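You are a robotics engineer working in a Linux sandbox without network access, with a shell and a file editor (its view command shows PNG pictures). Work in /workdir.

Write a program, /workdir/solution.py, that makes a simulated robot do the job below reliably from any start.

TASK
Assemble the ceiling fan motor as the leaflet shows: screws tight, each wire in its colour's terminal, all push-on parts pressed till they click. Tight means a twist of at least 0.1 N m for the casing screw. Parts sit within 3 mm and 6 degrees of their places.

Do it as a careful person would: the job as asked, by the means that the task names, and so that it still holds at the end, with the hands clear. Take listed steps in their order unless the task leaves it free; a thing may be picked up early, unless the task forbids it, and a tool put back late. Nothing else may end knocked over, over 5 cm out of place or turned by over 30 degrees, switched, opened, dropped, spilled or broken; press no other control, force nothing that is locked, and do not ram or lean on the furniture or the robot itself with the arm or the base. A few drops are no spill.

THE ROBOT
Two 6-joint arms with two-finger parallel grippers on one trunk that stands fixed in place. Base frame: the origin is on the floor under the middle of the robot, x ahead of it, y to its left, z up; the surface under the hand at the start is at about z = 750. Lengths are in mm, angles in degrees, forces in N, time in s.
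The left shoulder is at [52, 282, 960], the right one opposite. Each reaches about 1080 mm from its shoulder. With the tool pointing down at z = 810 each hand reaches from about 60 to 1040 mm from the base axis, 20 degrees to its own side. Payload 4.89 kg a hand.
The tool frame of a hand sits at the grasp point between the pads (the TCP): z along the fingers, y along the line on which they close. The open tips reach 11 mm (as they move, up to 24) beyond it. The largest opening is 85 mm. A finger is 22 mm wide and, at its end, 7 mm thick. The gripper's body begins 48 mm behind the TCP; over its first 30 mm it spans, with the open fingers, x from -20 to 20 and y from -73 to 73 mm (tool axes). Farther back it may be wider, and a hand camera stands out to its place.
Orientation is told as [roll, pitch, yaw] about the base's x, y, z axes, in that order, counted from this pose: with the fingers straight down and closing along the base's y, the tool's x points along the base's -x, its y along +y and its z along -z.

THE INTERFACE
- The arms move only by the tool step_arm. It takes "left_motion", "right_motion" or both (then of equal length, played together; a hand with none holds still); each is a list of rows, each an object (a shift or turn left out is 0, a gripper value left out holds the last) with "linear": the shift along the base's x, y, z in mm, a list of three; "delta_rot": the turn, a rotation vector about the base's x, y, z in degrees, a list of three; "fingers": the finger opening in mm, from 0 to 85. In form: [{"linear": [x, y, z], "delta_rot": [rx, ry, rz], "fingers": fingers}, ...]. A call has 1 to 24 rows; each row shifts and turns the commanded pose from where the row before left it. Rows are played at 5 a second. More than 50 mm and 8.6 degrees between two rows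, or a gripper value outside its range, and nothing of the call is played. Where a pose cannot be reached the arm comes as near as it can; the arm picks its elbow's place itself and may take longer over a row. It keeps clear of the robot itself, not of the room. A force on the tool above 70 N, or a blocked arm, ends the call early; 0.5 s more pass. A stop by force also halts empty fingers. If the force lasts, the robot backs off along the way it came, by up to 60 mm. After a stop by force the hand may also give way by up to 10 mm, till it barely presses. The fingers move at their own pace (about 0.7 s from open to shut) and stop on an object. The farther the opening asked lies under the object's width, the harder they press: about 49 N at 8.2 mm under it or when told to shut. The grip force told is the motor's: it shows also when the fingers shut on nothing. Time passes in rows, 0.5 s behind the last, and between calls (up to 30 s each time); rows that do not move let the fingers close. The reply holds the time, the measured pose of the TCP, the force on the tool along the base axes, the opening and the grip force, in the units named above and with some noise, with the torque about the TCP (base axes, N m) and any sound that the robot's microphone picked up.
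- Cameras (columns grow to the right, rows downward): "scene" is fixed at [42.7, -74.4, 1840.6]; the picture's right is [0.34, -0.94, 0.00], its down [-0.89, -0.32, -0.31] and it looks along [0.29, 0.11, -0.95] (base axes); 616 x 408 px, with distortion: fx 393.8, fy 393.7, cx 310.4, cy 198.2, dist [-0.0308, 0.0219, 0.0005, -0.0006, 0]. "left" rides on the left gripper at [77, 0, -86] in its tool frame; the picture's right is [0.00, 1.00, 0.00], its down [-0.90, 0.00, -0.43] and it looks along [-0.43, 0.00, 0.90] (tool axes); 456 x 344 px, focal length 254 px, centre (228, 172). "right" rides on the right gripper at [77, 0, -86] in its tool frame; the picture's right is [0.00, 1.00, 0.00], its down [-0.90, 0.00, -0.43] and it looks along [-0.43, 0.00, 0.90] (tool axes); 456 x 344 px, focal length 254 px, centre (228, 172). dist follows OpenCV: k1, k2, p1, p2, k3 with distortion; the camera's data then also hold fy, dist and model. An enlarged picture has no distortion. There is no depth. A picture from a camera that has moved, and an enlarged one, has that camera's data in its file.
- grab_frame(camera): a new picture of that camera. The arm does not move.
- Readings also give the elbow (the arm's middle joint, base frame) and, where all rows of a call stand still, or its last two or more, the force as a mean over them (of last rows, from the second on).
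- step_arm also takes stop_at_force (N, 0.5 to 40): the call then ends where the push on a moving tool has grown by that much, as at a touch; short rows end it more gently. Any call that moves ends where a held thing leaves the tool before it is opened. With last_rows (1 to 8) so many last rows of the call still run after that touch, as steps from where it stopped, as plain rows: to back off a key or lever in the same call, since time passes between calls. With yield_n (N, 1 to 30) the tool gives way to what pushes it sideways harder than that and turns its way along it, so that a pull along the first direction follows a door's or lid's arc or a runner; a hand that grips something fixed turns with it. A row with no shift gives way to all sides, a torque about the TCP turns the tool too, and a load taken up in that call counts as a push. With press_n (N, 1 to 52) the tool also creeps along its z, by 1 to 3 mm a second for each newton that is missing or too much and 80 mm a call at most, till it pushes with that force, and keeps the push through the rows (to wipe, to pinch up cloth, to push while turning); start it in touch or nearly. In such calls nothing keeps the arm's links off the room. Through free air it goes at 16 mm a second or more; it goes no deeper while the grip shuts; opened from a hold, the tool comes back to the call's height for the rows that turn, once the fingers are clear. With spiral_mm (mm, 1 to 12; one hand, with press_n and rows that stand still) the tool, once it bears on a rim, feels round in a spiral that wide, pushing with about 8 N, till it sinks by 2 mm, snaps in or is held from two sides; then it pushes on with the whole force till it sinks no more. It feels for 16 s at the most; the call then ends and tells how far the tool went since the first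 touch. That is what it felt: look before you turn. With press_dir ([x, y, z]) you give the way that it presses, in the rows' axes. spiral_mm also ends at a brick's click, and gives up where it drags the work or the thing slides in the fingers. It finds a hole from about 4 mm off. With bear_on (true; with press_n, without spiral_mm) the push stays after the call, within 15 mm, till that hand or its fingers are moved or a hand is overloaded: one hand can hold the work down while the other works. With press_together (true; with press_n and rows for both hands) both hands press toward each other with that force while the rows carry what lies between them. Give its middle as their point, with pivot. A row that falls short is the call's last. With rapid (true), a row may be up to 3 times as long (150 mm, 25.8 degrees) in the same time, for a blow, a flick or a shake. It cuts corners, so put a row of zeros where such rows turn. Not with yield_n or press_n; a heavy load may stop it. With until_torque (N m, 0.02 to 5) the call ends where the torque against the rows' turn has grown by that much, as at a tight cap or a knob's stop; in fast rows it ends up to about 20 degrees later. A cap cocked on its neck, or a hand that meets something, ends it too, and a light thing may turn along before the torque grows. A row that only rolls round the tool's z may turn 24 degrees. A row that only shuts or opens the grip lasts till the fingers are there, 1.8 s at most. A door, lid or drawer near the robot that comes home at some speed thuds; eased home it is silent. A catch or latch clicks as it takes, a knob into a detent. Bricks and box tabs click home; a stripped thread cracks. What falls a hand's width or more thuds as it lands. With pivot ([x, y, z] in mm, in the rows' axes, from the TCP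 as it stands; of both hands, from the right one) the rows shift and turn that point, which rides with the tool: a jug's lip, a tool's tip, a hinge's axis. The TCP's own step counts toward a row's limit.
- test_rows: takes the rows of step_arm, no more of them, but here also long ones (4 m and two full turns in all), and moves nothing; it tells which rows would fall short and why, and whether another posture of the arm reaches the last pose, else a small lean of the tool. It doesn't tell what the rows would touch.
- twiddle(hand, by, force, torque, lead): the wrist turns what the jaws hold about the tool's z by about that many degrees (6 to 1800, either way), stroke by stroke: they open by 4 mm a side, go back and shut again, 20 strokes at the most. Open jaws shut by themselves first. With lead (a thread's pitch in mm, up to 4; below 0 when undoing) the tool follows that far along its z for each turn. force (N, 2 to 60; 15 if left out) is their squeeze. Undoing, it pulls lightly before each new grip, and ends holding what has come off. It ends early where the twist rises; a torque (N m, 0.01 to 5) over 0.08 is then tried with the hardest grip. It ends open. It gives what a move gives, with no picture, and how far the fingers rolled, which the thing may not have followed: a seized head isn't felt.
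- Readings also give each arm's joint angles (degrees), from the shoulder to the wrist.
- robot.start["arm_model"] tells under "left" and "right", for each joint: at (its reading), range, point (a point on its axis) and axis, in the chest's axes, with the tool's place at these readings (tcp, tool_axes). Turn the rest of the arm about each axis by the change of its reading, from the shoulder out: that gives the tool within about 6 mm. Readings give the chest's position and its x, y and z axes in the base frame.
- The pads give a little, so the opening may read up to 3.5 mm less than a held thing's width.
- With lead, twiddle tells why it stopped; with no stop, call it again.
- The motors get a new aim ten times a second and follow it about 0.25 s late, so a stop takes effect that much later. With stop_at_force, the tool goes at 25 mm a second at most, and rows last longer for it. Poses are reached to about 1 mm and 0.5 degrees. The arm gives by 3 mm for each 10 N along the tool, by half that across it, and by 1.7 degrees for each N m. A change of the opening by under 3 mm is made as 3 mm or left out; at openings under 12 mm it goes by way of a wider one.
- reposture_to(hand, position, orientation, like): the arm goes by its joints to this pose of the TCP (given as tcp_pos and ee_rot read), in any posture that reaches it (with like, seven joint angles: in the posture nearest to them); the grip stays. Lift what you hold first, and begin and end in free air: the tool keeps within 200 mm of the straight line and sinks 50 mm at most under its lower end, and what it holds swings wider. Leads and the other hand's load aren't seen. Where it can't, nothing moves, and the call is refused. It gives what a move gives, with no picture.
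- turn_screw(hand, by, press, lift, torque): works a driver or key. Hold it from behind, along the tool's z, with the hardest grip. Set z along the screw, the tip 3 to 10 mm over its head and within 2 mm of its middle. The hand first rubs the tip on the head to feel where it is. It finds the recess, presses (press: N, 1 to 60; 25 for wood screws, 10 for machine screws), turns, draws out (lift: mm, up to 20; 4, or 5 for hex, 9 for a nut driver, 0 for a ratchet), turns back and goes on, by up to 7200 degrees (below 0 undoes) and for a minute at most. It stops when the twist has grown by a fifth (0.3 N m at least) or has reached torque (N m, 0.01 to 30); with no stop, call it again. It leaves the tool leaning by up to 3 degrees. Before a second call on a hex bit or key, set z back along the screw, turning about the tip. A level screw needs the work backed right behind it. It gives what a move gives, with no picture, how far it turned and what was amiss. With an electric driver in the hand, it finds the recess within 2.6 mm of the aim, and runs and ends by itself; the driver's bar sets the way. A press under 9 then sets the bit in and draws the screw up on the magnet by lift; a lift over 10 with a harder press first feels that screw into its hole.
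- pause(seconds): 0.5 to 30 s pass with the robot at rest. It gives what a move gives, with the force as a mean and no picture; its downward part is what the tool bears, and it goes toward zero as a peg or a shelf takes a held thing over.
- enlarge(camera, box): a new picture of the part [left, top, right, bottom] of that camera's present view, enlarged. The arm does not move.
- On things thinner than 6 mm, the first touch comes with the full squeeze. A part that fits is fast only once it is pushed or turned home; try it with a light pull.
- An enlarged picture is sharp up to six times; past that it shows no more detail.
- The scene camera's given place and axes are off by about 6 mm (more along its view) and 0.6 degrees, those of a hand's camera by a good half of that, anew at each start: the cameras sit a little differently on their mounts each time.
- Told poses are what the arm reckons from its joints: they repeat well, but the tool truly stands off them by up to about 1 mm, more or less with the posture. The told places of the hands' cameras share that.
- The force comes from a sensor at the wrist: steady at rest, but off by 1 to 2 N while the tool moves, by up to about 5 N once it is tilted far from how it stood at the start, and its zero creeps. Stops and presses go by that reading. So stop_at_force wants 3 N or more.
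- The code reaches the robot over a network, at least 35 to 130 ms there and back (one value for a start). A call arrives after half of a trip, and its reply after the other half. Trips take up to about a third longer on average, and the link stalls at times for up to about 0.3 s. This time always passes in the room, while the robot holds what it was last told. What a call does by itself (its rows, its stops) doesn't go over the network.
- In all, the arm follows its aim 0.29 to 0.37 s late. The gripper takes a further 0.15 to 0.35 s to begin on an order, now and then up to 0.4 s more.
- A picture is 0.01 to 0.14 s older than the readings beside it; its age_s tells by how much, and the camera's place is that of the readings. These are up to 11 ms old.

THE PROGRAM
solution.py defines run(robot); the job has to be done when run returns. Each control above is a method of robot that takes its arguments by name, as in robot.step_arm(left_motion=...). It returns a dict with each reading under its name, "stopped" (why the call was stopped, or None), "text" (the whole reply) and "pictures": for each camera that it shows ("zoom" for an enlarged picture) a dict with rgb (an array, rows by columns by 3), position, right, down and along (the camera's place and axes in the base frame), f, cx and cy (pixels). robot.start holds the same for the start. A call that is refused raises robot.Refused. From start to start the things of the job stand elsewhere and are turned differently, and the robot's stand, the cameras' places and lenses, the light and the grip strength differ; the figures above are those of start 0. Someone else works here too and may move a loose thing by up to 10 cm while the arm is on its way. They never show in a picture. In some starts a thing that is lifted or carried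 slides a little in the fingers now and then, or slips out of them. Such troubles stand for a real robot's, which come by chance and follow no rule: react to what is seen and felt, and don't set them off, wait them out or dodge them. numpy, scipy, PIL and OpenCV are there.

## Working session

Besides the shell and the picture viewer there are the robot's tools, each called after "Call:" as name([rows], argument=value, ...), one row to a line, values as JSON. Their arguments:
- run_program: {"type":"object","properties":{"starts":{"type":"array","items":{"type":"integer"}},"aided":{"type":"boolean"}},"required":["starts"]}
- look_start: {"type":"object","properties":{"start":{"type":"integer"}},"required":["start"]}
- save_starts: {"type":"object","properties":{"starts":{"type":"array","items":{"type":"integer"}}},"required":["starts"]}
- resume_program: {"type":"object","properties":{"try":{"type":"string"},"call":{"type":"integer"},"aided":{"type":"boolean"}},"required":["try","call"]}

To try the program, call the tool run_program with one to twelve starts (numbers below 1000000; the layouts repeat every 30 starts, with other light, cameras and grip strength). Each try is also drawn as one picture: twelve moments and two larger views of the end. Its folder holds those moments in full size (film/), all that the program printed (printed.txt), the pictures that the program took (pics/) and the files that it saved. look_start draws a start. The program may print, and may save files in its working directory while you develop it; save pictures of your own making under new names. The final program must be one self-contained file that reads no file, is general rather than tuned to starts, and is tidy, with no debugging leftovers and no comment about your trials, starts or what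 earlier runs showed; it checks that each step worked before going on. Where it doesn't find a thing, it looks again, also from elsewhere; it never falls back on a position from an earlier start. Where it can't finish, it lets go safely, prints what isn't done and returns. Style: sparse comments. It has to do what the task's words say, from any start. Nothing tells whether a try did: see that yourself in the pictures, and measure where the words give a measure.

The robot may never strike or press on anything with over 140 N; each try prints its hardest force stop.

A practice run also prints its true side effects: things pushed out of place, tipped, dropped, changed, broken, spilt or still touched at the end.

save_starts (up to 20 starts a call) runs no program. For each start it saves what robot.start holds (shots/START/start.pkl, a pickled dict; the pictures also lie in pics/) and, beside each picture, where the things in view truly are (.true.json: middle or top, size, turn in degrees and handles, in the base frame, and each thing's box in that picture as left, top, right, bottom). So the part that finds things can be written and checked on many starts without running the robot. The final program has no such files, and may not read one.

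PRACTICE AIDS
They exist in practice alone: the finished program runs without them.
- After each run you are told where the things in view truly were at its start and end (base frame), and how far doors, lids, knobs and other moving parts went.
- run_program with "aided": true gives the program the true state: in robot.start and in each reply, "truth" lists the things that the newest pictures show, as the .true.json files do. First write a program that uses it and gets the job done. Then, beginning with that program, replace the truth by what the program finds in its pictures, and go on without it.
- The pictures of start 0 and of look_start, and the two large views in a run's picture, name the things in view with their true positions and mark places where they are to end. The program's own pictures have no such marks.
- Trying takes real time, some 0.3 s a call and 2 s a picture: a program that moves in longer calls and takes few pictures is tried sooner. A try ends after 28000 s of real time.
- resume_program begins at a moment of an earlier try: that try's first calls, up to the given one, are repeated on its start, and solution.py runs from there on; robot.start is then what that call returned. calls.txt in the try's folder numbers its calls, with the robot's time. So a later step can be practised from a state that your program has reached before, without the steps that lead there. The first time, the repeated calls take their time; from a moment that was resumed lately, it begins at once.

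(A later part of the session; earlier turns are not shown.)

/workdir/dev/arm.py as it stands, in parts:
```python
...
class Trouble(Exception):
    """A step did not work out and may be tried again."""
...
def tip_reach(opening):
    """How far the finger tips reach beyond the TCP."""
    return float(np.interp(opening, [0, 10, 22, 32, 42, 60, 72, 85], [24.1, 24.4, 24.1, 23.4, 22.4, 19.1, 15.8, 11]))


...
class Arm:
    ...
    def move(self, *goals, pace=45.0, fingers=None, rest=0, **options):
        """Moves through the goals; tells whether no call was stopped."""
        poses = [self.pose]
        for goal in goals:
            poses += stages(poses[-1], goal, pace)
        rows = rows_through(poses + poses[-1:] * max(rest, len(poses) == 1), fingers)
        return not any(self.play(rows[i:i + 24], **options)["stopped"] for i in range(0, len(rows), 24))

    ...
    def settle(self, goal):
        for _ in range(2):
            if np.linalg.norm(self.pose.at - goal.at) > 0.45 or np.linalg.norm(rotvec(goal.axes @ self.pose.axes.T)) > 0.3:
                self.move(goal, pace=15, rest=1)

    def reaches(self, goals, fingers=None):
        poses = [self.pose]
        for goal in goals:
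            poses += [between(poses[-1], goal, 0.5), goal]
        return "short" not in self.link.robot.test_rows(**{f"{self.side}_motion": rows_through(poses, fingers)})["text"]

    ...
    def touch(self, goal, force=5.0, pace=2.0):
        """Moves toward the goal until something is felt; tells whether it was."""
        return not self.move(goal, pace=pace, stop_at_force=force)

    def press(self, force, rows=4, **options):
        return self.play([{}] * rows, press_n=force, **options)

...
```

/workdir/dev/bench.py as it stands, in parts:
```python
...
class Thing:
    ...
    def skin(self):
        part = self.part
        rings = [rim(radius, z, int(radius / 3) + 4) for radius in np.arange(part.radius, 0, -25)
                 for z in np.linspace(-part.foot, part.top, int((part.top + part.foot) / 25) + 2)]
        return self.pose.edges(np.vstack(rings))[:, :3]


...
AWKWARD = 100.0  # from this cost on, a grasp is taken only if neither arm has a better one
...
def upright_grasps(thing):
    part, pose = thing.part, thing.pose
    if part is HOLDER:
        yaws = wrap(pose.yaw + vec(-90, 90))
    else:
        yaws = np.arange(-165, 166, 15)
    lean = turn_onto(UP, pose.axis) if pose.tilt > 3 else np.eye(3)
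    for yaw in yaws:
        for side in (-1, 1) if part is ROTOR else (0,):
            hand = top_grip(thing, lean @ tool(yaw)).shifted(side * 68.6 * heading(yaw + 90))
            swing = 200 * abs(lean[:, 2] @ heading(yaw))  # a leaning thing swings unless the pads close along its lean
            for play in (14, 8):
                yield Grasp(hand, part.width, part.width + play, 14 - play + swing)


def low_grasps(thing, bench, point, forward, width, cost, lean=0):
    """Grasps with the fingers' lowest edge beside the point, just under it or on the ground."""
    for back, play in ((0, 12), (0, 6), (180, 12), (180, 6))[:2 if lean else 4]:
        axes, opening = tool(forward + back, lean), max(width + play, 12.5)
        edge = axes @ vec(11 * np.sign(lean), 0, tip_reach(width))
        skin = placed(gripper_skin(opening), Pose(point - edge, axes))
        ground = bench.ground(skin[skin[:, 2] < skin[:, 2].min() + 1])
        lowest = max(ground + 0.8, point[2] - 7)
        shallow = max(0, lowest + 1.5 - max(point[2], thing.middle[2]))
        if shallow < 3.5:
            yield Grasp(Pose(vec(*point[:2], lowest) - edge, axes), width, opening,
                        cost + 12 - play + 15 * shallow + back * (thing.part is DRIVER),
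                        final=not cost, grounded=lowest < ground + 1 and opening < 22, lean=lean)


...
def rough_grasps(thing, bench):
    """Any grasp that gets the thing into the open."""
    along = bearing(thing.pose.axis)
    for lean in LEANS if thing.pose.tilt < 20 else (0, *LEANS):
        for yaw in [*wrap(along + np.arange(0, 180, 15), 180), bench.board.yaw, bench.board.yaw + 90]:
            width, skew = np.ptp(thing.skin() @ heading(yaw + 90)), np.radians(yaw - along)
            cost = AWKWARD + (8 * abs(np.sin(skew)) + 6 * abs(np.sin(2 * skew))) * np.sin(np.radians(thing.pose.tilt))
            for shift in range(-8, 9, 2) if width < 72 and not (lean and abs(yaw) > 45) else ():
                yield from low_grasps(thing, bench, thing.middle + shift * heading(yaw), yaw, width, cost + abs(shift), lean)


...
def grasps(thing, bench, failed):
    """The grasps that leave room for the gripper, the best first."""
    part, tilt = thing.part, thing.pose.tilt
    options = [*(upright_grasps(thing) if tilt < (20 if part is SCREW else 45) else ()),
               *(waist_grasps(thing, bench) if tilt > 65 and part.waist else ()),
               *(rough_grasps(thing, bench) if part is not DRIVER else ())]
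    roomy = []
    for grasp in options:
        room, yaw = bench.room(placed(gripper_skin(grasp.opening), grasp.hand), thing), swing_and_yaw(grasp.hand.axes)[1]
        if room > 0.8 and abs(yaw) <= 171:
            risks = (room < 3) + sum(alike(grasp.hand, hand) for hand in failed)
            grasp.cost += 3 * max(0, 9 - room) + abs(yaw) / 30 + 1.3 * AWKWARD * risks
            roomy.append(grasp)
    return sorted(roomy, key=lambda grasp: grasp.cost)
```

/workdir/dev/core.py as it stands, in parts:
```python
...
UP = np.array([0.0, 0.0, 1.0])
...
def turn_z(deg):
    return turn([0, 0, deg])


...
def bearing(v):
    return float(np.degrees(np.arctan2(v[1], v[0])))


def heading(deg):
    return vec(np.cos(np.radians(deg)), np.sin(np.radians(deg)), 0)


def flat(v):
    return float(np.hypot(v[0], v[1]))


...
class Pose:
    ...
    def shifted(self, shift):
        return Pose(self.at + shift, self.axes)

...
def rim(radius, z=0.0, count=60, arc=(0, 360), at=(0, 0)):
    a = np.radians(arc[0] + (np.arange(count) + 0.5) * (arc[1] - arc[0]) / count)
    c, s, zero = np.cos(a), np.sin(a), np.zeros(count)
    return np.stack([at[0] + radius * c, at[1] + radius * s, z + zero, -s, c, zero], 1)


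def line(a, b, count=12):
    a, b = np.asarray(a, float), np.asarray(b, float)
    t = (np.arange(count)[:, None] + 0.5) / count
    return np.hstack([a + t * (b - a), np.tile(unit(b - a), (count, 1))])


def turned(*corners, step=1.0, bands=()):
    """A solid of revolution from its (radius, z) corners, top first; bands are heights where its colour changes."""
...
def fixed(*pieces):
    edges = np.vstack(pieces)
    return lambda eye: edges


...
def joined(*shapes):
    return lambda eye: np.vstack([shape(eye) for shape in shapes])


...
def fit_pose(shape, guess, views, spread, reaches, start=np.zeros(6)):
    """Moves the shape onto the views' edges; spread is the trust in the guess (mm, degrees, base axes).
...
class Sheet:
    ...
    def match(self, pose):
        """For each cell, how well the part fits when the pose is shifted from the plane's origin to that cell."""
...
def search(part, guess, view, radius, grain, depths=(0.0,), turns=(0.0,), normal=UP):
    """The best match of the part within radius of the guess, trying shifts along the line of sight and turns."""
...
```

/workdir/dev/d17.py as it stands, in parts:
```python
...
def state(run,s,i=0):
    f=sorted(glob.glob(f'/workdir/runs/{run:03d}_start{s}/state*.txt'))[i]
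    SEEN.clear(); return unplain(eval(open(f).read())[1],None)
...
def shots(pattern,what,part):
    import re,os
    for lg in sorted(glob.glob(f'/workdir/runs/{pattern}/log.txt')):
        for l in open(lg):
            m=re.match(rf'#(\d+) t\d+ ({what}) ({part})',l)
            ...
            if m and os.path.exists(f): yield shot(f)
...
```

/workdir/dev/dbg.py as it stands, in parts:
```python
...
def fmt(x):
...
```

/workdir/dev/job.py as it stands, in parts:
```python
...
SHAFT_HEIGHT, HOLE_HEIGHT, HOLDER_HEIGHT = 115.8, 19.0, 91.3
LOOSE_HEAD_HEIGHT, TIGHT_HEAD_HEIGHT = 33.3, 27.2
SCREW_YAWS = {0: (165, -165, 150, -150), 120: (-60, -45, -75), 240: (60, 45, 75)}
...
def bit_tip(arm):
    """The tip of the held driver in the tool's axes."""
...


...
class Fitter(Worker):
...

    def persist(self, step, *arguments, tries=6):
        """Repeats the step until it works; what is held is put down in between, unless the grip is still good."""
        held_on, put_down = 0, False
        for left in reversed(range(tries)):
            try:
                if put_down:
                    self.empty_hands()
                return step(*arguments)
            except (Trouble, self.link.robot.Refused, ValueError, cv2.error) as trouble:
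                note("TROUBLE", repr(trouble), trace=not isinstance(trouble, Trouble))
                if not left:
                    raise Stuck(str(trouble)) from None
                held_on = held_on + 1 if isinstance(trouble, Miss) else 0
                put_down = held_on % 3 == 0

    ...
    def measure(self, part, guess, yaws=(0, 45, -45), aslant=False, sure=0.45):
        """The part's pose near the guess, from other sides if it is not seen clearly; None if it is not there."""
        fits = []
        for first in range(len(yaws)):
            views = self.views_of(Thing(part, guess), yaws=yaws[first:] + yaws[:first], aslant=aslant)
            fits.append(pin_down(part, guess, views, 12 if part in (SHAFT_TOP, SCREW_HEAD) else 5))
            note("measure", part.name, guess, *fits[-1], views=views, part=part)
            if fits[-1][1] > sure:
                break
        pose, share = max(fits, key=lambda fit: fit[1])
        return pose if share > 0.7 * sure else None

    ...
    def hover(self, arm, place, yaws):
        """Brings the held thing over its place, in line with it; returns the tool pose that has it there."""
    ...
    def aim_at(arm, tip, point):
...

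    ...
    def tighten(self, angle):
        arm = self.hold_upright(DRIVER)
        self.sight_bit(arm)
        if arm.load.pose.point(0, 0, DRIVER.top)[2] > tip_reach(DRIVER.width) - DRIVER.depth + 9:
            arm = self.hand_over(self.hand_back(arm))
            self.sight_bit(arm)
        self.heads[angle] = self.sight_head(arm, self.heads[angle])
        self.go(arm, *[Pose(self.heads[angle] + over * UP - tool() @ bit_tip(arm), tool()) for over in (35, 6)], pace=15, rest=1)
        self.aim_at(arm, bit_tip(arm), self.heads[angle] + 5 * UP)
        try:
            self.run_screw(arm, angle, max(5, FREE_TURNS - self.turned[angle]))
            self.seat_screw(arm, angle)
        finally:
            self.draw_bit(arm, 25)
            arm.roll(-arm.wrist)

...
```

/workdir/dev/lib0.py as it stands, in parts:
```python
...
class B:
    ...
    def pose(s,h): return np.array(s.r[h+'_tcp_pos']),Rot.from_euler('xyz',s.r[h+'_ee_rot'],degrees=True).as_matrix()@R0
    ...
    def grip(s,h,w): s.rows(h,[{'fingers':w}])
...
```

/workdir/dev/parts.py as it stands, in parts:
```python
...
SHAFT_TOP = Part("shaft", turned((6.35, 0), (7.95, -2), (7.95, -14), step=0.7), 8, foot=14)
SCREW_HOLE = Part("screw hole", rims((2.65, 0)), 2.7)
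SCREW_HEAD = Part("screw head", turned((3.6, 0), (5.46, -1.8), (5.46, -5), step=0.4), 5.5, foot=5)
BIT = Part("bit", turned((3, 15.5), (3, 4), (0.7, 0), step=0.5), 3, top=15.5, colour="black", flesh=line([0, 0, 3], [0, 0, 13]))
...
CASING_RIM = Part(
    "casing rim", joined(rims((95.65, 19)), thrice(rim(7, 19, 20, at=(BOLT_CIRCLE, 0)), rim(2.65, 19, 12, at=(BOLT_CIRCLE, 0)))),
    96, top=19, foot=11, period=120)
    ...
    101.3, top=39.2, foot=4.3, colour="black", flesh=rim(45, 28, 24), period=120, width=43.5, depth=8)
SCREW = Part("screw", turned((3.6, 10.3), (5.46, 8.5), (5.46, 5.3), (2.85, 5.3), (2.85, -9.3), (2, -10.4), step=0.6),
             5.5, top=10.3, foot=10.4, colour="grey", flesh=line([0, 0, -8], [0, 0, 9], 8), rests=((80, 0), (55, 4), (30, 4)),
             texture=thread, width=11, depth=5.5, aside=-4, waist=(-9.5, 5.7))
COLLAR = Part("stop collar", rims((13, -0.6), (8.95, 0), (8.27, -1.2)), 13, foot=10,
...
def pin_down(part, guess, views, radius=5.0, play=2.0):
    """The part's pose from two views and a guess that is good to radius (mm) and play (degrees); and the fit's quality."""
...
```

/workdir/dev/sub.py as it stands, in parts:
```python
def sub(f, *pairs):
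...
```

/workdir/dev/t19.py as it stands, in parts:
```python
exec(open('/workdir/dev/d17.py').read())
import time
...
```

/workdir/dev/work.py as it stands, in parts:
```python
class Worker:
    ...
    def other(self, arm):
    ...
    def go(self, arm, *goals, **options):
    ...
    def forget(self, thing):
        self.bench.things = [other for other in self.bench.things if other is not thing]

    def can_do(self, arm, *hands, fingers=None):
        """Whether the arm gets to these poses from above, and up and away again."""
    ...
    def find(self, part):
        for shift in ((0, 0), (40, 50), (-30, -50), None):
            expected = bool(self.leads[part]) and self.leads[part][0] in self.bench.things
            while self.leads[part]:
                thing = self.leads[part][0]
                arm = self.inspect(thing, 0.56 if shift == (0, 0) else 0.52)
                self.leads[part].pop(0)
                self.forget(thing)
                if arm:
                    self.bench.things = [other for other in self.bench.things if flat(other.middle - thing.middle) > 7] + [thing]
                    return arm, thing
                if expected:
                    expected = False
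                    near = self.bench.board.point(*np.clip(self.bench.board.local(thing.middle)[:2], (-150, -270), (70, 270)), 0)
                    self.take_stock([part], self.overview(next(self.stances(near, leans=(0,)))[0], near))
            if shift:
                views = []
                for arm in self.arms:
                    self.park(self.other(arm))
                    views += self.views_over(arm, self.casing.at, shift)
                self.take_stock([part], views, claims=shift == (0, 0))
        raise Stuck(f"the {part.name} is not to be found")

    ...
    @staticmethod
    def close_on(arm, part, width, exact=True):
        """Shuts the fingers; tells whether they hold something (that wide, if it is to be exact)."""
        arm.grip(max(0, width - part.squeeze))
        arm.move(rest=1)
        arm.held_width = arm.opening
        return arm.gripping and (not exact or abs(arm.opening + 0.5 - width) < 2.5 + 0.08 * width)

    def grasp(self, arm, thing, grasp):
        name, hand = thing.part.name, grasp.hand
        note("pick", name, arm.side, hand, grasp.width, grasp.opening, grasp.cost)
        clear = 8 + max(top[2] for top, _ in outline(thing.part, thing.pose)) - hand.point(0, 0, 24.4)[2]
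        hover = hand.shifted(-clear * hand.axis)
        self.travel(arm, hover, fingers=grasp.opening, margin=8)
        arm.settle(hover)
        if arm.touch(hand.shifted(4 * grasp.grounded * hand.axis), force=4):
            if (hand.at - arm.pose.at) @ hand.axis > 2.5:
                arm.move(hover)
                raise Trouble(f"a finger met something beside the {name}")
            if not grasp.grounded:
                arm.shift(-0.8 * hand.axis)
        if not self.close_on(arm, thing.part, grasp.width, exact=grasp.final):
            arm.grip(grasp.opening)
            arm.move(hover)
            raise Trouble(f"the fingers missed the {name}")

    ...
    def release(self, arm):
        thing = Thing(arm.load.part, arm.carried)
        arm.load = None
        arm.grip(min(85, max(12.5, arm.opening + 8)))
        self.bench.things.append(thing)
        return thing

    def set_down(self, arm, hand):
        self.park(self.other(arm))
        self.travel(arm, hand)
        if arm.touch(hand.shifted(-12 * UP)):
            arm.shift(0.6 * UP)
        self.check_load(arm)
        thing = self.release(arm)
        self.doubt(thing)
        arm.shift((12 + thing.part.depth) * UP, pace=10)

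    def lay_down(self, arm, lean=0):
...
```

```bash
cd /workdir && cat > dev/t21.py <<'EOF'
import re,glob,numpy as np
def rd(l):
    q=re.search(r'p\[[-\d.]+,[-\d.]+,([\d.]+)\].*F\[[-\d.]+,[-\d.]+,([-\d.]+)\]',l); return q and (float(q[1]),float(q[2]))
out=[];g=[]
for lg in sorted(glob.glob('/workdir/runs/03*/log.txt')):
    L=open(lg).read().split('\n')
    for i,l in enumerate(L):
        if re.match(r'#\d+ t\d+ thumb',l):
            k=next(k for k in range(i,0,-1) if 'stop_at_force' in L[k])
            if 'TOUCH' in L[k]: out.append((lg.split('/')[3],[rd(x) for x in L[k-1:i]],['c' if 'heard' in x else '' for x in L[k-1:i]]))
        m=re.match(r'#(\d+) t\d+ pick screw (\w+) <([-\d.]+),([-\d.]+),([-\d.]+) .*> 5.70',l)
        if m:
            k=next(k for k in range(i,len(L)) if 'stop_at_force' in L[k])
            g.append((round(rd(L[k])[0]-float(m[5]),1),'T' if 'TOUCH' in L[k] else '-',round(rd(L[k])[1]-rd(L[k-1])[1],1),round(rd(L[k+1])[0]-rd(L[k])[0],1),round(rd(L[k+1])[1]-rd(L[k-1])[1],1),re.search('op([\d.]+)',L[k+1])[1]))
for o in out[:24]: print(o[0],[(round(z-o[1][1][0],1),round(f-o[1][0][1],1),c) for (z,f),c in zip(o[1][1:],o[2][1:])])
print(sorted(g))
EOF
python3 dev/t21.py 2>/dev/null | sed "s/, ''//g"
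```

```text
032_start10 [(0.0, 2.2), (-0.1, 14.5), (-0.3, 29.5), (-1.4, 38.8, 'c'), (-1.4, 3.9)]
032_start10 [(0.0, 0.7), (-0.3, 14.8), (-1.4, 26.3, 'c'), (-1.2, 3.2)]
032_start10 [(0.0, 1.8), (-0.1, 13.7), (-1.2, 28.4, 'c'), (-1.1, 1.7)]
032_start11 [(0.0, 1.0), (-0.2, 13.6), (-0.4, 28.7), (-1.2, 38.5, 'c'), (-1.1, 0.8)]
032_start11 [(0.0, 1.1), (-0.2, 13.2), (-0.5, 27.8), (-1.2, 40.0, 'c'), (-1.1, 0.4)]
032_start12 [(0.0, 1.2), (-1.3, 12.0, 'c'), (-1.3, 2.6)]
032_start12 [(0.0, 1.5), (-0.2, 14.5), (-1.5, 28.2, 'c'), (-1.4, 3.2)]
032_start12 [(0.0, 1.4), (-0.3, 16.7), (-1.5, 26.8, 'c'), (-1.4, 3.6)]
032_start13 [(0.0, 1.2), (-0.3, 14.5), (-1.0, 28.6, 'c'), (-0.9, 0.6)]
032_start14 [(0.0, 1.3), (-0.2, 13.3), (-0.4, 28.2), (-1.6, 38.8, 'c'), (-1.5, 3.0)]
032_start14 [(0.0, 0.6), (-0.2, 13.9), (-0.5, 27.8), (-1.2, 40.5, 'c'), (-1.1, -0.3)]
032_start15 [(0.0, 1.3), (-0.3, 16.1), (-1.4, 27.2, 'c'), (-1.3, 0.7)]
032_start16 [(0.0, 2.0), (-0.2, 14.1), (-1.3, 26.0, 'c'), (-1.2, 3.1)]
032_start16 [(0.0, 2.0), (-0.3, 13.8), (-1.5, 27.7, 'c'), (-1.3, 1.3)]
032_start17 [(0.0, 0.9), (-0.2, 14.9), (-0.9, 28.3, 'c'), (-0.9, 3.1)]
032_start18 [(0.0, 1.3), (-0.2, 15.0), (-0.4, 29.5), (-1.5, 41.0, 'c'), (-1.3, 3.3)]
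032_start19 [(0.0, 0.6), (-0.2, 14.2), (-1.2, 26.9, 'c'), (-1.1, 2.5)]
032_start19 [(0.0, 1.4), (-0.3, 16.3), (-1.1, 28.2, 'c'), (-1.3, 0.3)]
036_start41 [(0.0, 0.7), (-0.2, 13.7), (-0.3, 29.5), (-1.4, 39.0, 'c'), (-1.3, 3.6)]
036_start41 [(0.0, 1.5), (-0.2, 16.3), (-0.4, 28.7), (-1.5, 39.4, 'c'), (-1.3, 3.4)]
036_start43 [(0.0, 1.3), (-0.3, 15.3), (-1.2, 28.1, 'c'), (-1.1, 0.5)]
036_start43 [(0.0, 1.5), (-0.3, 14.7), (-1.4, 27.6, 'c'), (-1.3, 1.2)]
036_start44 [(0.0, 1.3), (-0.3, 16.2), (-1.2, 26.6, 'c'), (-1.1, 1.0)]
036_start44 [(0.0, 1.3), (-0.2, 15.3), (-0.4, 28.9), (-1.3, 40.5, 'c'), (-1.1, 3.5)]
[(-2.3, 'T', 0.7, 0.0, 0.3, '4.9'), (-2.2, '-', 3.2, -0.1, 3.7, '4.3'), (-2.2, 'T', 0.5, 0.3, 0.7, '4.9'), (-1.8, 'T', 0.1, 0.0, -0.1, '4.9'), (-1.8, 'T', 0.9, 0.0, 0.5, '4.7'), (-1.8, 'T', 1.6, 0.0, 0.7, '4.8'), (-1.7, 'T', 0.0, 0.1, -0.6, '4.7'), (-1.7, 'T', 0.6, 0.0, 0.3, '4.9'), (-1.7, 'T', 0.9, 0.0, 0.3, '4.3'), (-1.7, 'T', 0.9, 0.1, 0.7, '4.8'), (-1.6, 'T', -0.6, 0.0, -0.4, '4.8'), (-1.6, 'T', 0.1, 0.0, 0.2, '4.8'), (-1.6, 'T', 0.5, 0.2, 0.7, '4.3'), (-1.4, 'T', 0.3, 0.0, 0.0, '4.4'), (-1.4, 'T', 0.7, 0.3, 0.9, '4.9'), (-1.4, 'T', 0.9, -0.1, 0.4, '4.8'), (-1.4, 'T', 3.1, 0.3, -0.3, '4.4'), (-1.3, 'T', 0.4, 0.0, 0.0, '4.8'), (-1.3, 'T', 0.6, 0.0, 0.3, '4.9'), (-1.3, 'T', 0.9, 0.1, 0.9, '4.5'), (-1.3, 'T', 1.0, 0.3, 1.7, '4.8'), (-1.2, 'T', 0.8, 0.0, 0.6, '4.8'), (-1.2, 'T', 0.9, 0.1, 1.2, '4.6'), (-1.1, 'T', 0.2, 0.0, 0.3, '4.6'), (-1.1, 'T', 0.2, 0.0, 0.6, '4.7'), (-1.1, 'T', 0.4, 0.0, -0.4, '4.4'), (-1.1, 'T', 0.6, 0.4, 0.9, '4.8'), (-1.0, 'T', 0.0, 0.0, 0.0, '4.4'), (-1.0, 'T', 0.6, -0.1, 0.0, '4.7'), (-1.0, 'T', 0.7, 0.2, 0.5, '4.8'), (-0.9, 'T', 0.3, 0.0, -0.2, '4.5'), (-0.9, 'T', 0.4, 0.0, 0.1, '4.4'), (-0.9, 'T', 1.9, 0.4, 0.8, '4.4'), (-0.8, 'T', -0.1, 0.0, -0.9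, '4.4'), (-0.8, 'T', 0.3, 0.0, -0.6, '4.8'), (-0.7, 'T', 0.6, 0.0, 0.0, '4.8'), (-0.6, 'T', 1.0, 0.0, 0.4, '4.4'), (-0.5, 'T', -2.0, 1.4, 1.8, '13.1'), (-0.5, 'T', 0.9, 0.3, 0.8, '4.8'), (0.4, 'T', 0.0, 0.2, 0.6, '4.8'), (2.3, 'T', 0.2, 2.6, 6.6, '0.0'), (2.3, 'T', 0.8, 2.6, 6.8, '0.0'), (4.5, 'T', 0.2, 13.0, -0.9, '12.0'), (4.5, 'T', 0.3, 12.9, -1.0, '12.5'), (4.6, 'T', -0.3, 13.1, -0.9, '12.5'), (4.6, 'T', -0.1, 12.6, -0.4, '12.7'), (4.6, 'T', 0.7, 13.2, -1.0, '12.5'), (4.7, 'T', 0.3, 11.9, -0.6, '12.0'), (5.4, 'T', 1.1, 18.3, 0.0, '17.9'), (8.9, 'T', 0.7, 7.9, -0.3, '17.6'), (13.5, 'T', 0.6, 4.4, -1.3, '12.9')]
```

```bash
cd /workdir && nproc && cat > dev/t22.py <<'EOF'
exec(open('/workdir/dev/d17.py').read())
D=[d for d in shots('036_*','measure','screw <')][:24]+[d for d in shots('036_*','head','')][:16]
print(len(D))
def model(r,c,R=5.46,rec=2.9):
    t=turned((r,0),(R,-c),(R,-5),step=0.4)
    return joined(t,fixed(rim(rec,0,40))) if rec else t
def ev(shape):
    P=replace(SCREW_HEAD,shape=shape); S=[];Z=[]
    for d in D:
        top=d['pose'].at.copy(); top[2]=806.5
        p,s=pin_down(P,Pose(top),d['views'],12,0.3); S.append(s); Z.append(p.at[2])
    return np.mean(S).round(3),np.round(Z,0).astype(int)-800
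for a in [(3.6,1.8,5.46,0),(4.15,1.8,5.46,0),(4.15,1.3,5.46,0),(4.4,1.1,5.46,0),(4.15,1.3),(4.3,1.3,5.46,3.1),(4.15,1.8)]:
    print(a,*ev(model(*a)))
EOF
time python3 dev/t22.py
```

```text
2
40
(3.6, 1.8, 5.46, 0) 0.611 [ 4  5  8  5  3  1  4  6  7  2  1  2  1  0  1  8  7  4  7  5  4  7  3  4 10  6  7  1  3  3  2  1  2  9  8  7 10  8  9  9]
(4.15, 1.8, 5.46, 0) 0.713 [ 6  7  7  7  1  2  4  6  7  0  1  1  1  1  1  6  7  7  7  7  4  6  6  4  7  6  7  2  2  1  2  2 -1  5  6  7  6  7  7  9]
(4.15, 1.3, 5.46, 0) 0.723 [ 3  4  7  7  1  2  3  6  6  1  0  1  1  0  0 10  7  6  6  6  4  6  5  3  8  6  7  2  1  1  2  2  0  8  6  6  6  9  7  9]
(4.4, 1.1, 5.46, 0) 0.869 [6 6 7 6 5 1 3 5 6 0 0 1 0 0 0 9 7 6 6 6 6 6 5 6 7 6 6 1 1 1 1 1 2 6 6 6 6 7 7 7]
(4.15, 1.3) 0.756 [6 7 7 7 1 2 3 6 6 1 0 1 1 0 0 6 7 6 6 6 3 6 5 6 7 6 6 2 1 1 2 2 2 6 6 6 6 9 7 9]
(4.3, 1.3, 5.46, 3.1) 0.804 [6 7 7 6 1 1 3 6 6 1 0 1 1 0 0 6 7 6 6 6 6 6 5 6 7 6 6 1 1 1 2 2 1 6 6 6 6 7 7 7]
(4.15, 1.8) 0.73 [6 6 7 7 1 2 6 6 7 0 1 1 1 0 0 6 6 7 7 7 7 6 6 6 7 6 7 2 2 1 2 2 2 6 6 6 7 7 7 7]
real	0m6.855s
user	0m6.666s
sys	0m0.369s
```

```bash
cd /workdir && sed -i '/^for a in/,$d' dev/t22.py && cat >> dev/t22.py <<'EOF'
for a in [(4.4,1.1,5.46,0),(4.5,1.0,5.46,0),(4.4,1.5,5.46,0),(4.5,1.5,5.46,0),(4.4,2,5.46,0),(4.4,1.1,5.46,2.9),(4.4,1.1,5.46,3.2),(4.4,1.1,5.46,3.4),(4.4,1.5,5.5,3.2)]:
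    print(a,*ev(model(*a)))
L=[d for d in shots('036_*','inspect','screw [lr]') if 75<d['pose'].tilt<85][:40]+[d for d in shots('036_*','in hand','screw <')][:30]
def full(r=4.4,c=1.1,R=5.46,h=5,s=2.85,e=9.3,t=2,f=10.4,top=10.3):
    sh=turned((r,top),(R,top-c),(R,top-h),(s,top-h),(s,-e),(t,-f),step=0.6)
    S=np.array([fit_pose(sh,d['pose'],d['views'],(1,1,1,3,3,3),(0.8,0.5,0.35))[1] for d in L]); return np.mean(S[:40][S[:40]>0.5]).round(3),S[40:].mean().round(3)
for k in [dict(r=3.6,c=1.8),{},dict(c=1.5),dict(c=2),dict(top=10,h=4.7),dict(top=10,h=4.7,c=1.5),dict(top=9.7,h=4.4),dict(h=4.5),dict(h=5.5),dict(s=3),dict(t=2.4),dict(f=10.1,e=9.3)]: print(k,full(**k))
EOF
time python3 dev/t22.py
```

```text
40
(4.4, 1.1, 5.46, 0) 0.869 [6 6 7 6 5 1 3 5 6 0 0 1 0 0 0 9 7 6 6 6 6 6 5 6 7 6 6 1 1 1 1 1 2 6 6 6 6 7 7 7]
(4.5, 1.0, 5.46, 0) 0.859 [6 6 7 6 1 1 3 5 6 0 0 1 4 0 0 9 6 6 6 6 3 6 5 6 7 6 6 1 1 1 1 1 1 6 6 6 6 7 7 7]
(4.4, 1.5, 5.46, 0) 0.873 [6 7 7 6 1 1 6 5 6 1 0 1 0 0 0 6 6 6 6 6 6 6 5 6 7 6 6 1 1 1 1 2 0 6 6 6 6 7 7 7]
(4.5, 1.5, 5.46, 0) 0.877 [6 6 7 7 2 1 6 6 6 0 0 1 0 0 0 5 6 6 6 6 6 6 5 6 7 6 6 1 1 1 1 2 1 6 6 6 6 7 7 7]
(4.4, 2, 5.46, 0) 0.866 [6 6 7 7 0 1 6 6 7 0 1 1 0 0 0 6 7 7 6 7 7 6 5 7 7 6 6 1 1 1 2 2 1 6 6 6 6 7 7 7]
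(4.4, 1.1, 5.46, 2.9) 0.877 [ 6  6  7  6  0  1  5  5  6  0  0  1  0  0  0  6  7  6  6  6  6  6  5  6  7  6  6  1  1  1  1  1 -1  6  6  6  6  7  7  7]
(4.4, 1.1, 5.46, 3.2) 0.785 [6 6 7 6 1 1 3 5 6 0 0 1 0 0 0 6 7 6 6 6 6 6 5 6 7 6 6 1 1 1 1 1 1 6 6 6 6 7 7 7]
(4.4, 1.1, 5.46, 3.4) 0.761 [6 6 7 6 3 1 3 5 6 0 0 1 0 0 0 6 7 6 6 6 6 6 5 6 7 6 6 1 1 1 1 1 0 6 6 6 6 7 7 7]
(4.4, 1.5, 5.5, 3.2) 0.759 [ 6  6  7  6  0  1  5  5  6  0  0  1  0  0  0  6  6  6  6  6  6  6  5  6  7  6  6  1  1  1  1  1 -1  6  6  6  6  7  7  7]
{'r': 3.6, 'c': 1.8} (np.float64(0.687), np.float64(0.749))
{} (np.float64(0.644), np.float64(0.765))
{'c': 1.5} (np.float64(0.69), np.float64(0.757))
{'c': 2} (np.float64(0.693), np.float64(0.743))
{'top': 10, 'h': 4.7} (np.float64(0.666), np.float64(0.787))
{'top': 10, 'h': 4.7, 'c': 1.5} (np.float64(0.71), np.float64(0.773))
{'top': 9.7, 'h': 4.4} (np.float64(0.738), np.float64(0.819))
{'h': 4.5} (np.float64(0.664), np.float64(0.8))
{'h': 5.5} (np.float64(0.638), np.float64(0.76))
{'s': 3} (np.float64(0.64), np.float64(0.783))
{'t': 2.4} (np.float64(0.646), np.float64(0.767))
{'f': 10.1, 'e': 9.3} (np.float64(0.656), np.float64(0.767))
real	0m16.186s
user	0m15.647s
sys	0m0.688s
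```

```bash
cd /workdir && python3 - <<'EOF'
s=open('dev/t22.py').read()
a=s.index('for a in'); b=s.index("L=[d"); c=s.index('for k in [dict')
open('dev/t22.py','w').write(s[:a]+s[b:c]+'''
from scipy.optimize import minimize
p=dict(r=4.45,c=1.4,R=5.46,h=4.2,s=2.9,e=9.4,t=2.2,top=9.6)
best=sum(full(**p))
for step in (0.4,0.2,0.2,0.1):
    for k in p:
        if k=='r': continue
        for sg in (1,-1):
            q=dict(p); q[k]=round(q[k]+sg*step*(0.5 if k in 'Rs' else 1),2); v=sum(full(**q))
            if v>best: best,p=v,q; break
    print(p,full(**p))
''')
EOF
time python3 dev/t22.py
```

```text
40
{'r': 4.45, 'c': 1.4, 'R': 5.46, 'h': 4.2, 's': 2.9, 'e': 9.0, 't': 2.2, 'top': 9.6} (np.float64(0.765), np.float64(0.839))
{'r': 4.45, 'c': 1.4, 'R': 5.46, 'h': 4.2, 's': 2.9, 'e': 9.2, 't': 2.2, 'top': 9.6} (np.float64(0.771), np.float64(0.841))
{'r': 4.45, 'c': 1.4, 'R': 5.46, 'h': 4.2, 's': 2.9, 'e': 9.2, 't': 2.2, 'top': 9.6} (np.float64(0.771), np.float64(0.841))
{'r': 4.45, 'c': 1.4, 'R': 5.51, 'h': 4.2, 's': 2.9, 'e': 9.2, 't': 2.2, 'top': 9.6} (np.float64(0.774), np.float64(0.841))
real	0m32.393s
user	0m32.086s
sys	0m0.500s
```

```bash
cd /workdir && cat dev/sub.py && cp -r dev /tmp/dev_036 && python3 - <<'EOF'
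exec(open('dev/sub.py').read())
sub('parts',
'turned((3.6, 0), (5.46, -1.8), (5.46, -5), step=0.4), 5.5, foot=5)','turned((4.45, 0), (5.5, -1.5), (5.5, -4.2), step=0.4), 5.5, foot=4.2)',
'''turned((3.6, 10.3), (5.46, 8.5), (5.46, 5.3), (2.85, 5.3), (2.85, -9.3), (2, -10.4), step=0.6),
             5.5, top=10.3, foot=10.4, colour="grey", flesh=line([0, 0, -8], [0, 0, 9], 8), rests=((80, 0), (55, 4), (30, 4)),
             texture=thread, width=11, depth=5.5, aside=-4, waist=(-9.5, 5.7))''',
'''turned((4.45, 9.6), (5.5, 8.2), (5.5, 5.4), (2.9, 5.4), (2.9, -9.2), (2.2, -10.4), step=0.6),
             5.5, top=9.6, foot=10.4, colour="grey", flesh=line([0, 0, -8], [0, 0, 9], 8), texture=thread,
             rests=((80, 0), (55, 4), (30, 4), (180, 6)), width=11, depth=4.8, aside=-4, waist=(-9.5, 5.7))''')
sub('bench',
'.shifted(side * 68.6 * heading(yaw + 90))','.shifted(side * 68.6 * lean @ heading(yaw + 90))',
'grounded=lowest < ground + 1 and opening < 22','grounded=lowest < ground + 1',
'''    """Any grasp that gets the thing into the open."""
    along = bearing(thing.pose.axis)
''','''    """Any grasp that gets the thing into the open, with its thickest place between the pads."""
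    along = bearing(thing.pose.axis)
    thickest = thing.pose.point(0, 0, 7.5) if thing.part is SCREW else thing.middle
''',
'''            width, skew = np.ptp(thing.skin() @ heading(yaw + 90)), np.radians(yaw - along)
            cost = AWKWARD + (8 * abs(np.sin(skew)) + 6 * abs(np.sin(2 * skew))) * np.sin(np.radians(thing.pose.tilt))
            for shift in range(-8, 9, 2) if width < 72 and not (lean and abs(yaw) > 45) else ():
                yield from low_grasps(thing, bench, thing.middle + shift * heading(yaw), yaw, width, cost + abs(shift), lean)
''','''            ahead, across = heading(yaw), heading(yaw + 90)
            width, skew = np.ptp(thing.skin() @ across), abs(thing.pose.axis @ across)
            cost = AWKWARD + 10 * skew + 28 * skew ** 2 * abs(thing.pose.axis @ ahead)
            for shift in range(-8, 9, 2) if width < 72 and not (lean and abs(yaw) > 45) else ():
                point = thickest + shift * ahead + (thing.middle - thickest) @ across * across
                lopsided = shift ** 2 + (skew * (point - thing.middle) @ ahead) ** 2
                yield from low_grasps(thing, bench, point, yaw, width, cost + lopsided / 4, lean)
''',
'''    """The grasps that leave room for the gripper, the best first."""''','''    """The grasps that may leave room for the gripper, the best first."""''',
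'''        if room > 0.8 and abs(yaw) <= 171:
            risks = (room < 3) + sum(''','''        if room > -6 and abs(yaw) <= 171:
            risks = (room < 3) + 2 * (room < 0.8) + sum(''')
sub('arm',
'''    def press(self, force''','''    def ease_off(self, gap):
        """Draws the tool back from a touch by about that much; so short a move may need a second go."""
        start = self.pose
        for extra in (0, 0.3, 0.6):
            left = gap + (self.pose.at - start.at) @ start.axis
            if left > 0.55:
                self.shift(-(left + extra) * start.axis)

    def press(self, force''')
sub('work',
'''                    self.bench.things = [other for other in self.bench.things if flat(other.middle - thing.middle) > 7] + [thing]
''','''                    self.bench.things = [other for other in self.bench.things
                                         if flat(other.middle - thing.middle) > (22 if other.part is part else 7)] + [thing]
''',
'''    def close_on(arm, part, width, exact=True):
        """Shuts the fingers; tells whether they hold something (that wide, if it is to be exact)."""
        arm.grip(max(0, width - part.squeeze))
        arm.move(rest=1)
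        arm.held_width = arm.opening
        return arm.gripping and (not exact or abs(arm.opening + 0.5 - width) < 2.5 + 0.08 * width)
''','''    def close_on(arm, part, width, exact=True):
        """Shuts the fingers; tells whether they hold something that wide or, if it need not be exact, narrower.
        A screw that lies askew turns between them, so on that they shut bit by bit, lest they climb onto it."""
        level, slack = arm.pose.at[2], 2.5 + 0.08 * width
        for opening in np.arange(width - 4, 3, -4) if part is SCREW and not exact else [max(0, width - part.squeeze)]:
            arm.grip(opening)
            arm.move(rest=1)
            if arm.opening > opening + 2.5 or arm.pose.at[2] > level + 1:
                break
        arm.held_width = arm.opening
        return arm.gripping and (-slack if exact else -width) < arm.opening + 0.5 - width < slack
''',
'''        arm.settle(hover)
        if arm.touch(hand.shifted(4 * grasp.grounded * hand.axis), force=4):
            if (hand.at - arm.pose.at) @ hand.axis > 2.5:
                arm.move(hover)
                raise Trouble(f"a finger met something beside the {name}")
            if not grasp.grounded:
                arm.shift(-0.8 * hand.axis)
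''','''        met = arm.pose.at[2] > hover.at[2] + 3 and arm.touch(hover, pace=5)
        if not met:
            arm.settle(hover)
        if met or arm.touch(hand.shifted(5 * grasp.grounded * hand.axis), force=4):
            if (hand.at - arm.pose.at) @ hand.axis > 2:
                arm.shift(-clear * hand.axis)
                raise Trouble(f"a finger met something beside the {name}")
            arm.ease_off(1 + tip_reach(grasp.width) - tip_reach(grasp.opening))
''',
'''        arm.grip(min(85, max(12.5, arm.opening + 8)))
''','''        opening = min(85, max(12.5, arm.opening + 8))
        for _ in range(2):
            if arm.opening < opening - 2:
                arm.grip(opening)
''',
'''        arm.shift((12 + thing.part.depth) * UP, pace=10)
''','''        if thing.part is SCREW and thing.pose.tilt > 150:  # on its head it offers no grip, so a finger tips it over
            arm.shift(12 * UP, pace=6)
            arm.touch(arm.pose.shifted(22 * arm.pose.axes[:, 1]))
        arm.shift((12 + thing.part.depth) * UP, pace=10)
''')
sub('job',
'LOOSE_HEAD_HEIGHT, TIGHT_HEAD_HEIGHT = 33.3, 27.2','LOOSE_HEAD_HEIGHT, TIGHT_HEAD_HEIGHT = 32.6, 27.2',
'12 if part in (SHAFT_TOP, SCREW_HEAD) else 5','12 if part in (SHAFT_TOP, SCREW, SCREW_HEAD) else 5',
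'self.aim_at(arm, bit_tip(arm), self.heads[angle] + 5 * UP)','self.aim_at(arm, bit_tip(arm), self.heads[angle] + 6 * UP)',
'for over in (35, 6)]','for over in (35, 7)]',
'def persist(self, step, *arguments, tries=6)','def persist(self, step, *arguments, tries=9)')
EOF
cat > dev/t23.py <<'EOF'
exec(open('/workdir/dev/d17.py').read())
import re
for d in shots('036_*','measure','screw <'):
    l=[l for l in open(d['file'].rsplit('/',1)[0]+'/log.txt') if l.startswith('#%d '%int(d['file'][-8:-4])) and 'measure screw' in l][0]
    g=np.array(re.search(r'<([-\d.]+),([-\d.]+),([-\d.]+)',l).groups(),float)
    p,s=pin_down(SCREW,Pose(g),d['views'],12); q,t=pin_down(SCREW_HEAD,Pose(g+9.6*UP),d['views'],12)
    print(d['file'][-20:],fmt(p.at-g),round(s,2),round(p.tilt,1),fmt(q.at-g-9.6*UP),round(t,2))
for d in shots('03[26]_*','measure','casing rim'):
    j=state(int(d['file'].split('/')[3][:3]),int(d['file'].split('/')[3][9:]))
    g=Pose(j.casing.at,turn_z(j.casing.yaw))
    f,sc=search(CASING_RIM,g,d['views'][0],4,CASING_RIM.grain,turns=np.arange(-59,60,1.0))
    p,s=fit_pose(CASING_RIM.shape,f,d['views'],(1,1,1,0.3,0.3,1),CASING_RIM.reaches(1.2,0.7,0.5))
    print(d['file'][-20:],fmt(d['pose']),fmt(f),round(sc,2),fmt(p),round(s,2))
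EOF
time python3 dev/t23.py
```

```text
def sub(f, *pairs):
    s=open(f'/workdir/dev/{f}.py').read()
    for a,b in zip(pairs[::2],pairs[1::2]):
        assert s.count(a)==1,(f,a,s.count(a))
        s=s.replace(a,b)
    open(f'/workdir/dev/{f}.py','w').write(s)
36_start41/d0299.pkl [0.0,-0.6,-0.1] 0.92 1.7 [-0.2,-0.5,-0.0] 0.94
36_start43/d0309.pkl [0.3,-0.1,-0.7] 0.89 1.4 [0.2,0.1,-0.6] 0.94
36_start43/d0372.pkl [0.1,0.3,-0.3] 0.92 1.4 [-0.1,0.1,-0.5] 0.95
36_start43/d0456.pkl [0.2,-0.2,-0.8] 0.95 1.0 [0.1,-0.3,-0.7] 0.99
36_start43/d0484.pkl [-5.0,3.1,-10.8] 0.53 1.5 [-5.1,2.7,-6.3] 0.85
36_start43/d0498.pkl [-6.3,4.5,-5.9] 0.9 1.3 [-6.2,4.7,-5.9] 0.96
36_start44/d0396.pkl [-0.1,-0.6,-0.2] 0.85 0.3 [-0.1,-0.5,-0.2] 0.91
36_start44/d0462.pkl [-0.0,0.6,-0.3] 0.97 1.0 [0.0,0.5,-0.2] 0.99
36_start44/d0512.pkl [-0.8,-0.1,0.5] 0.87 0.7 [-0.8,-0.0,0.6] 0.95
36_start45/d0441.pkl [-0.4,-0.1,-8.5] 0.5 2.2 [-0.5,0.2,-5.2] 0.89
36_start45/d0471.pkl [0.6,-0.1,-6.0] 0.84 0.6 [0.6,-0.2,-5.6] 0.95
36_start45/d0501.pkl [0.7,0.0,-5.0] 0.89 1.1 [0.5,0.1,-4.9] 0.95
36_start45/d0582.pkl [0.8,-0.9,-5.5] 0.82 1.0 [0.7,-1.1,-5.5] 0.91
36_start45/d0618.pkl [-0.2,-2.4,-5.8] 0.86 1.2 [-0.3,-2.5,-5.8] 0.92
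36_start45/d0665.pkl [4.3,-1.0,-5.6] 0.95 0.6 [4.3,-0.9,-5.6] 0.96
36_start45/d0696.pkl [-2.8,1.8,-0.1] 0.83 0.3 [-2.8,1.8,-0.1] 0.89
36_start45/d0739.pkl [-0.6,-2.0,0.7] 0.84 0.7 [-0.7,-2.0,0.7] 0.93
36_start47/d0472.pkl [-0.1,-0.2,0.4] 0.89 1.0 [-0.2,-0.1,0.4] 0.96
36_start47/d0536.pkl [0.3,0.2,0.1] 0.92 1.2 [0.2,0.1,0.2] 0.97
36_start47/d0579.pkl [-0.8,0.3,0.3] 0.91 0.7 [-0.8,0.5,0.3] 0.97
36_start48/d0358.pkl [-0.0,-0.4,0.4] 0.93 1.2 [-0.0,-0.3,0.5] 0.95
36_start48/d0421.pkl [-0.2,0.1,0.3] 0.94 2.0 [-0.3,-0.2,0.3] 0.98
36_start48/d0469.pkl [0.0,-0.1,-0.7] 0.93 1.3 [-0.2,-0.1,-0.6] 0.97
36_start49/d0313.pkl [0.6,0.6,-0.1] 0.94 0.5 [0.5,0.6,-0.1] 0.97
36_start49/d0357.pkl [0.2,0.6,-0.7] 0.96 1.2 [0.2,0.4,-0.6] 0.99
36_start49/d0454.pkl [0.7,-0.6,-0.8] 0.91 0.9 [0.6,-0.5,-0.8] 0.98
36_start61/d0340.pkl [0.2,-0.4,0.3] 0.92 0.8 [0.2,-0.2,0.3] 0.97
36_start61/d0417.pkl [1.1,0.4,-0.1] 0.95 0.8 [1.1,0.2,-0.1] 0.99
36_start61/d0479.pkl [-0.3,-0.4,-0.4] 0.94 0.7 [-0.3,-0.3,-0.3] 0.99
32_start10/d0197.pkl <413.2,-40.2,773.3 t0.4 b-32 y0.1> <413.0,-40.4,773.3 t0.0 b0 y0.0> 0.9 <413.3,-40.2,773.2 t0.3 b-25 y0.0> 0.78
32_start11/d0193.pkl <564.2,-40.4,773.4 t0.1 b-14 y-0.1> <564.0,-40.0,773.6 t0.0 b0 y0.1> 0.88 <564.2,-40.4,773.4 t0.1 b-10 y-0.1> 0.76
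32_start12/d0195.pkl <464.4,-39.8,773.1 t0.2 b-19 y0.1> <464.0,-39.6,773.5 t0.0 b0 y0.0> 0.85 <464.4,-39.8,773.1 t0.1 b-14 y0.1> 0.8
32_start14/d0227.pkl <413.9,-40.5,772.5 t0.3 b-10 y0.0> <413.7,-40.4,773.2 t0.0 b0 y0.1> 0.89 <413.9,-40.5,772.5 t0.2 b-8 y0.0> 0.8
32_start16/d0191.pkl <564.4,9.8,774.3 t0.2 b-14 y0.1> <563.9,10.0,773.9 t0.0 b0 y0.1> 0.88 <564.4,9.8,774.2 t0.2 b-10 y0.1> 0.81
32_start19/d0187.pkl <514.7,10.3,774.7 t0.2 b-68 y0.2> <514.9,10.6,774.5 t0.0 b0 y0.1> 0.87 <514.7,10.3,774.6 t0.1 b-65 y0.2> 0.81
36_start41/d0188.pkl <564.4,-41.0,773.1 t0.2 b-26 y0.0> <564.7,-41.3,773.3 t0.0 b0 y0.1> 0.89 <564.4,-41.0,773.1 t0.1 b-17 y0.0> 0.8
36_start43/d0199.pkl <515.1,110.6,773.9 t0.4 b-40 y0.0> <516.0,110.6,774.5 t0.0 b0 y0.0> 0.89 <515.2,110.7,773.9 t0.3 b-26 y0.0> 0.76
36_start44/d0235.pkl <413.9,-40.1,773.1 t0.3 b20 y-0.1> <413.7,-40.1,773.0 t0.0 b0 y0.3> 0.86 <414.0,-40.1,773.0 t0.2 b18 y-0.1> 0.78
36_start45/d0304.pkl <460.0,111.6,773.0 t4.0 b147 y-0.9> <463.3,108.8,773.1 t0.0 b0 y-5.1> 0.86 <463.7,109.3,773.4 t0.2 b-42 y-4.7> 0.84
36_start46/d0191.pkl <564.5,10.0,772.8 t0.5 b-67 y0.3> <563.8,10.0,773.5 t0.0 b0 y0.0> 0.83 <564.5,10.0,772.8 t0.3 b-59 y0.3> 0.78
36_start47/d0311.pkl <414.2,9.6,773.1 t0.4 b4 y-0.1> <415.0,9.8,773.2 t0.0 b0 y0.1> 0.88 <414.3,9.6,773.0 t0.3 b4 y-0.1> 0.78
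36_start48/d0211.pkl <414.0,10.7,773.1 t0.6 b-43 y0.1> <413.7,10.5,773.1 t0.0 b0 y0.1> 0.91 <414.0,10.6,773.0 t0.4 b-33 y0.1> 0.75
36_start49/d0200.pkl <514.1,10.3,773.2 t0.3 b-18 y-0.1> <513.8,10.4,773.3 t0.0 b0 y0.1> 0.88 <514.2,10.3,773.2 t0.2 b-13 y-0.1> 0.77
36_start61/d0195.pkl <413.8,9.5,773.8 t0.5 b-35 y0.1> <413.5,9.3,773.9 t0.0 b0 y0.1> 0.9 <413.8,9.5,773.7 t0.3 b-27 y0.1> 0.78
36_start69/d0223.pkl <564.0,9.3,773.6 t0.6 b-37 y0.1> <564.4,9.7,773.7 t0.0 b0 y0.1> 0.88 <564.1,9.3,773.5 t0.4 b-29 y0.0> 0.79
real	0m12.984s
user	0m12.981s
sys	0m0.232s
```

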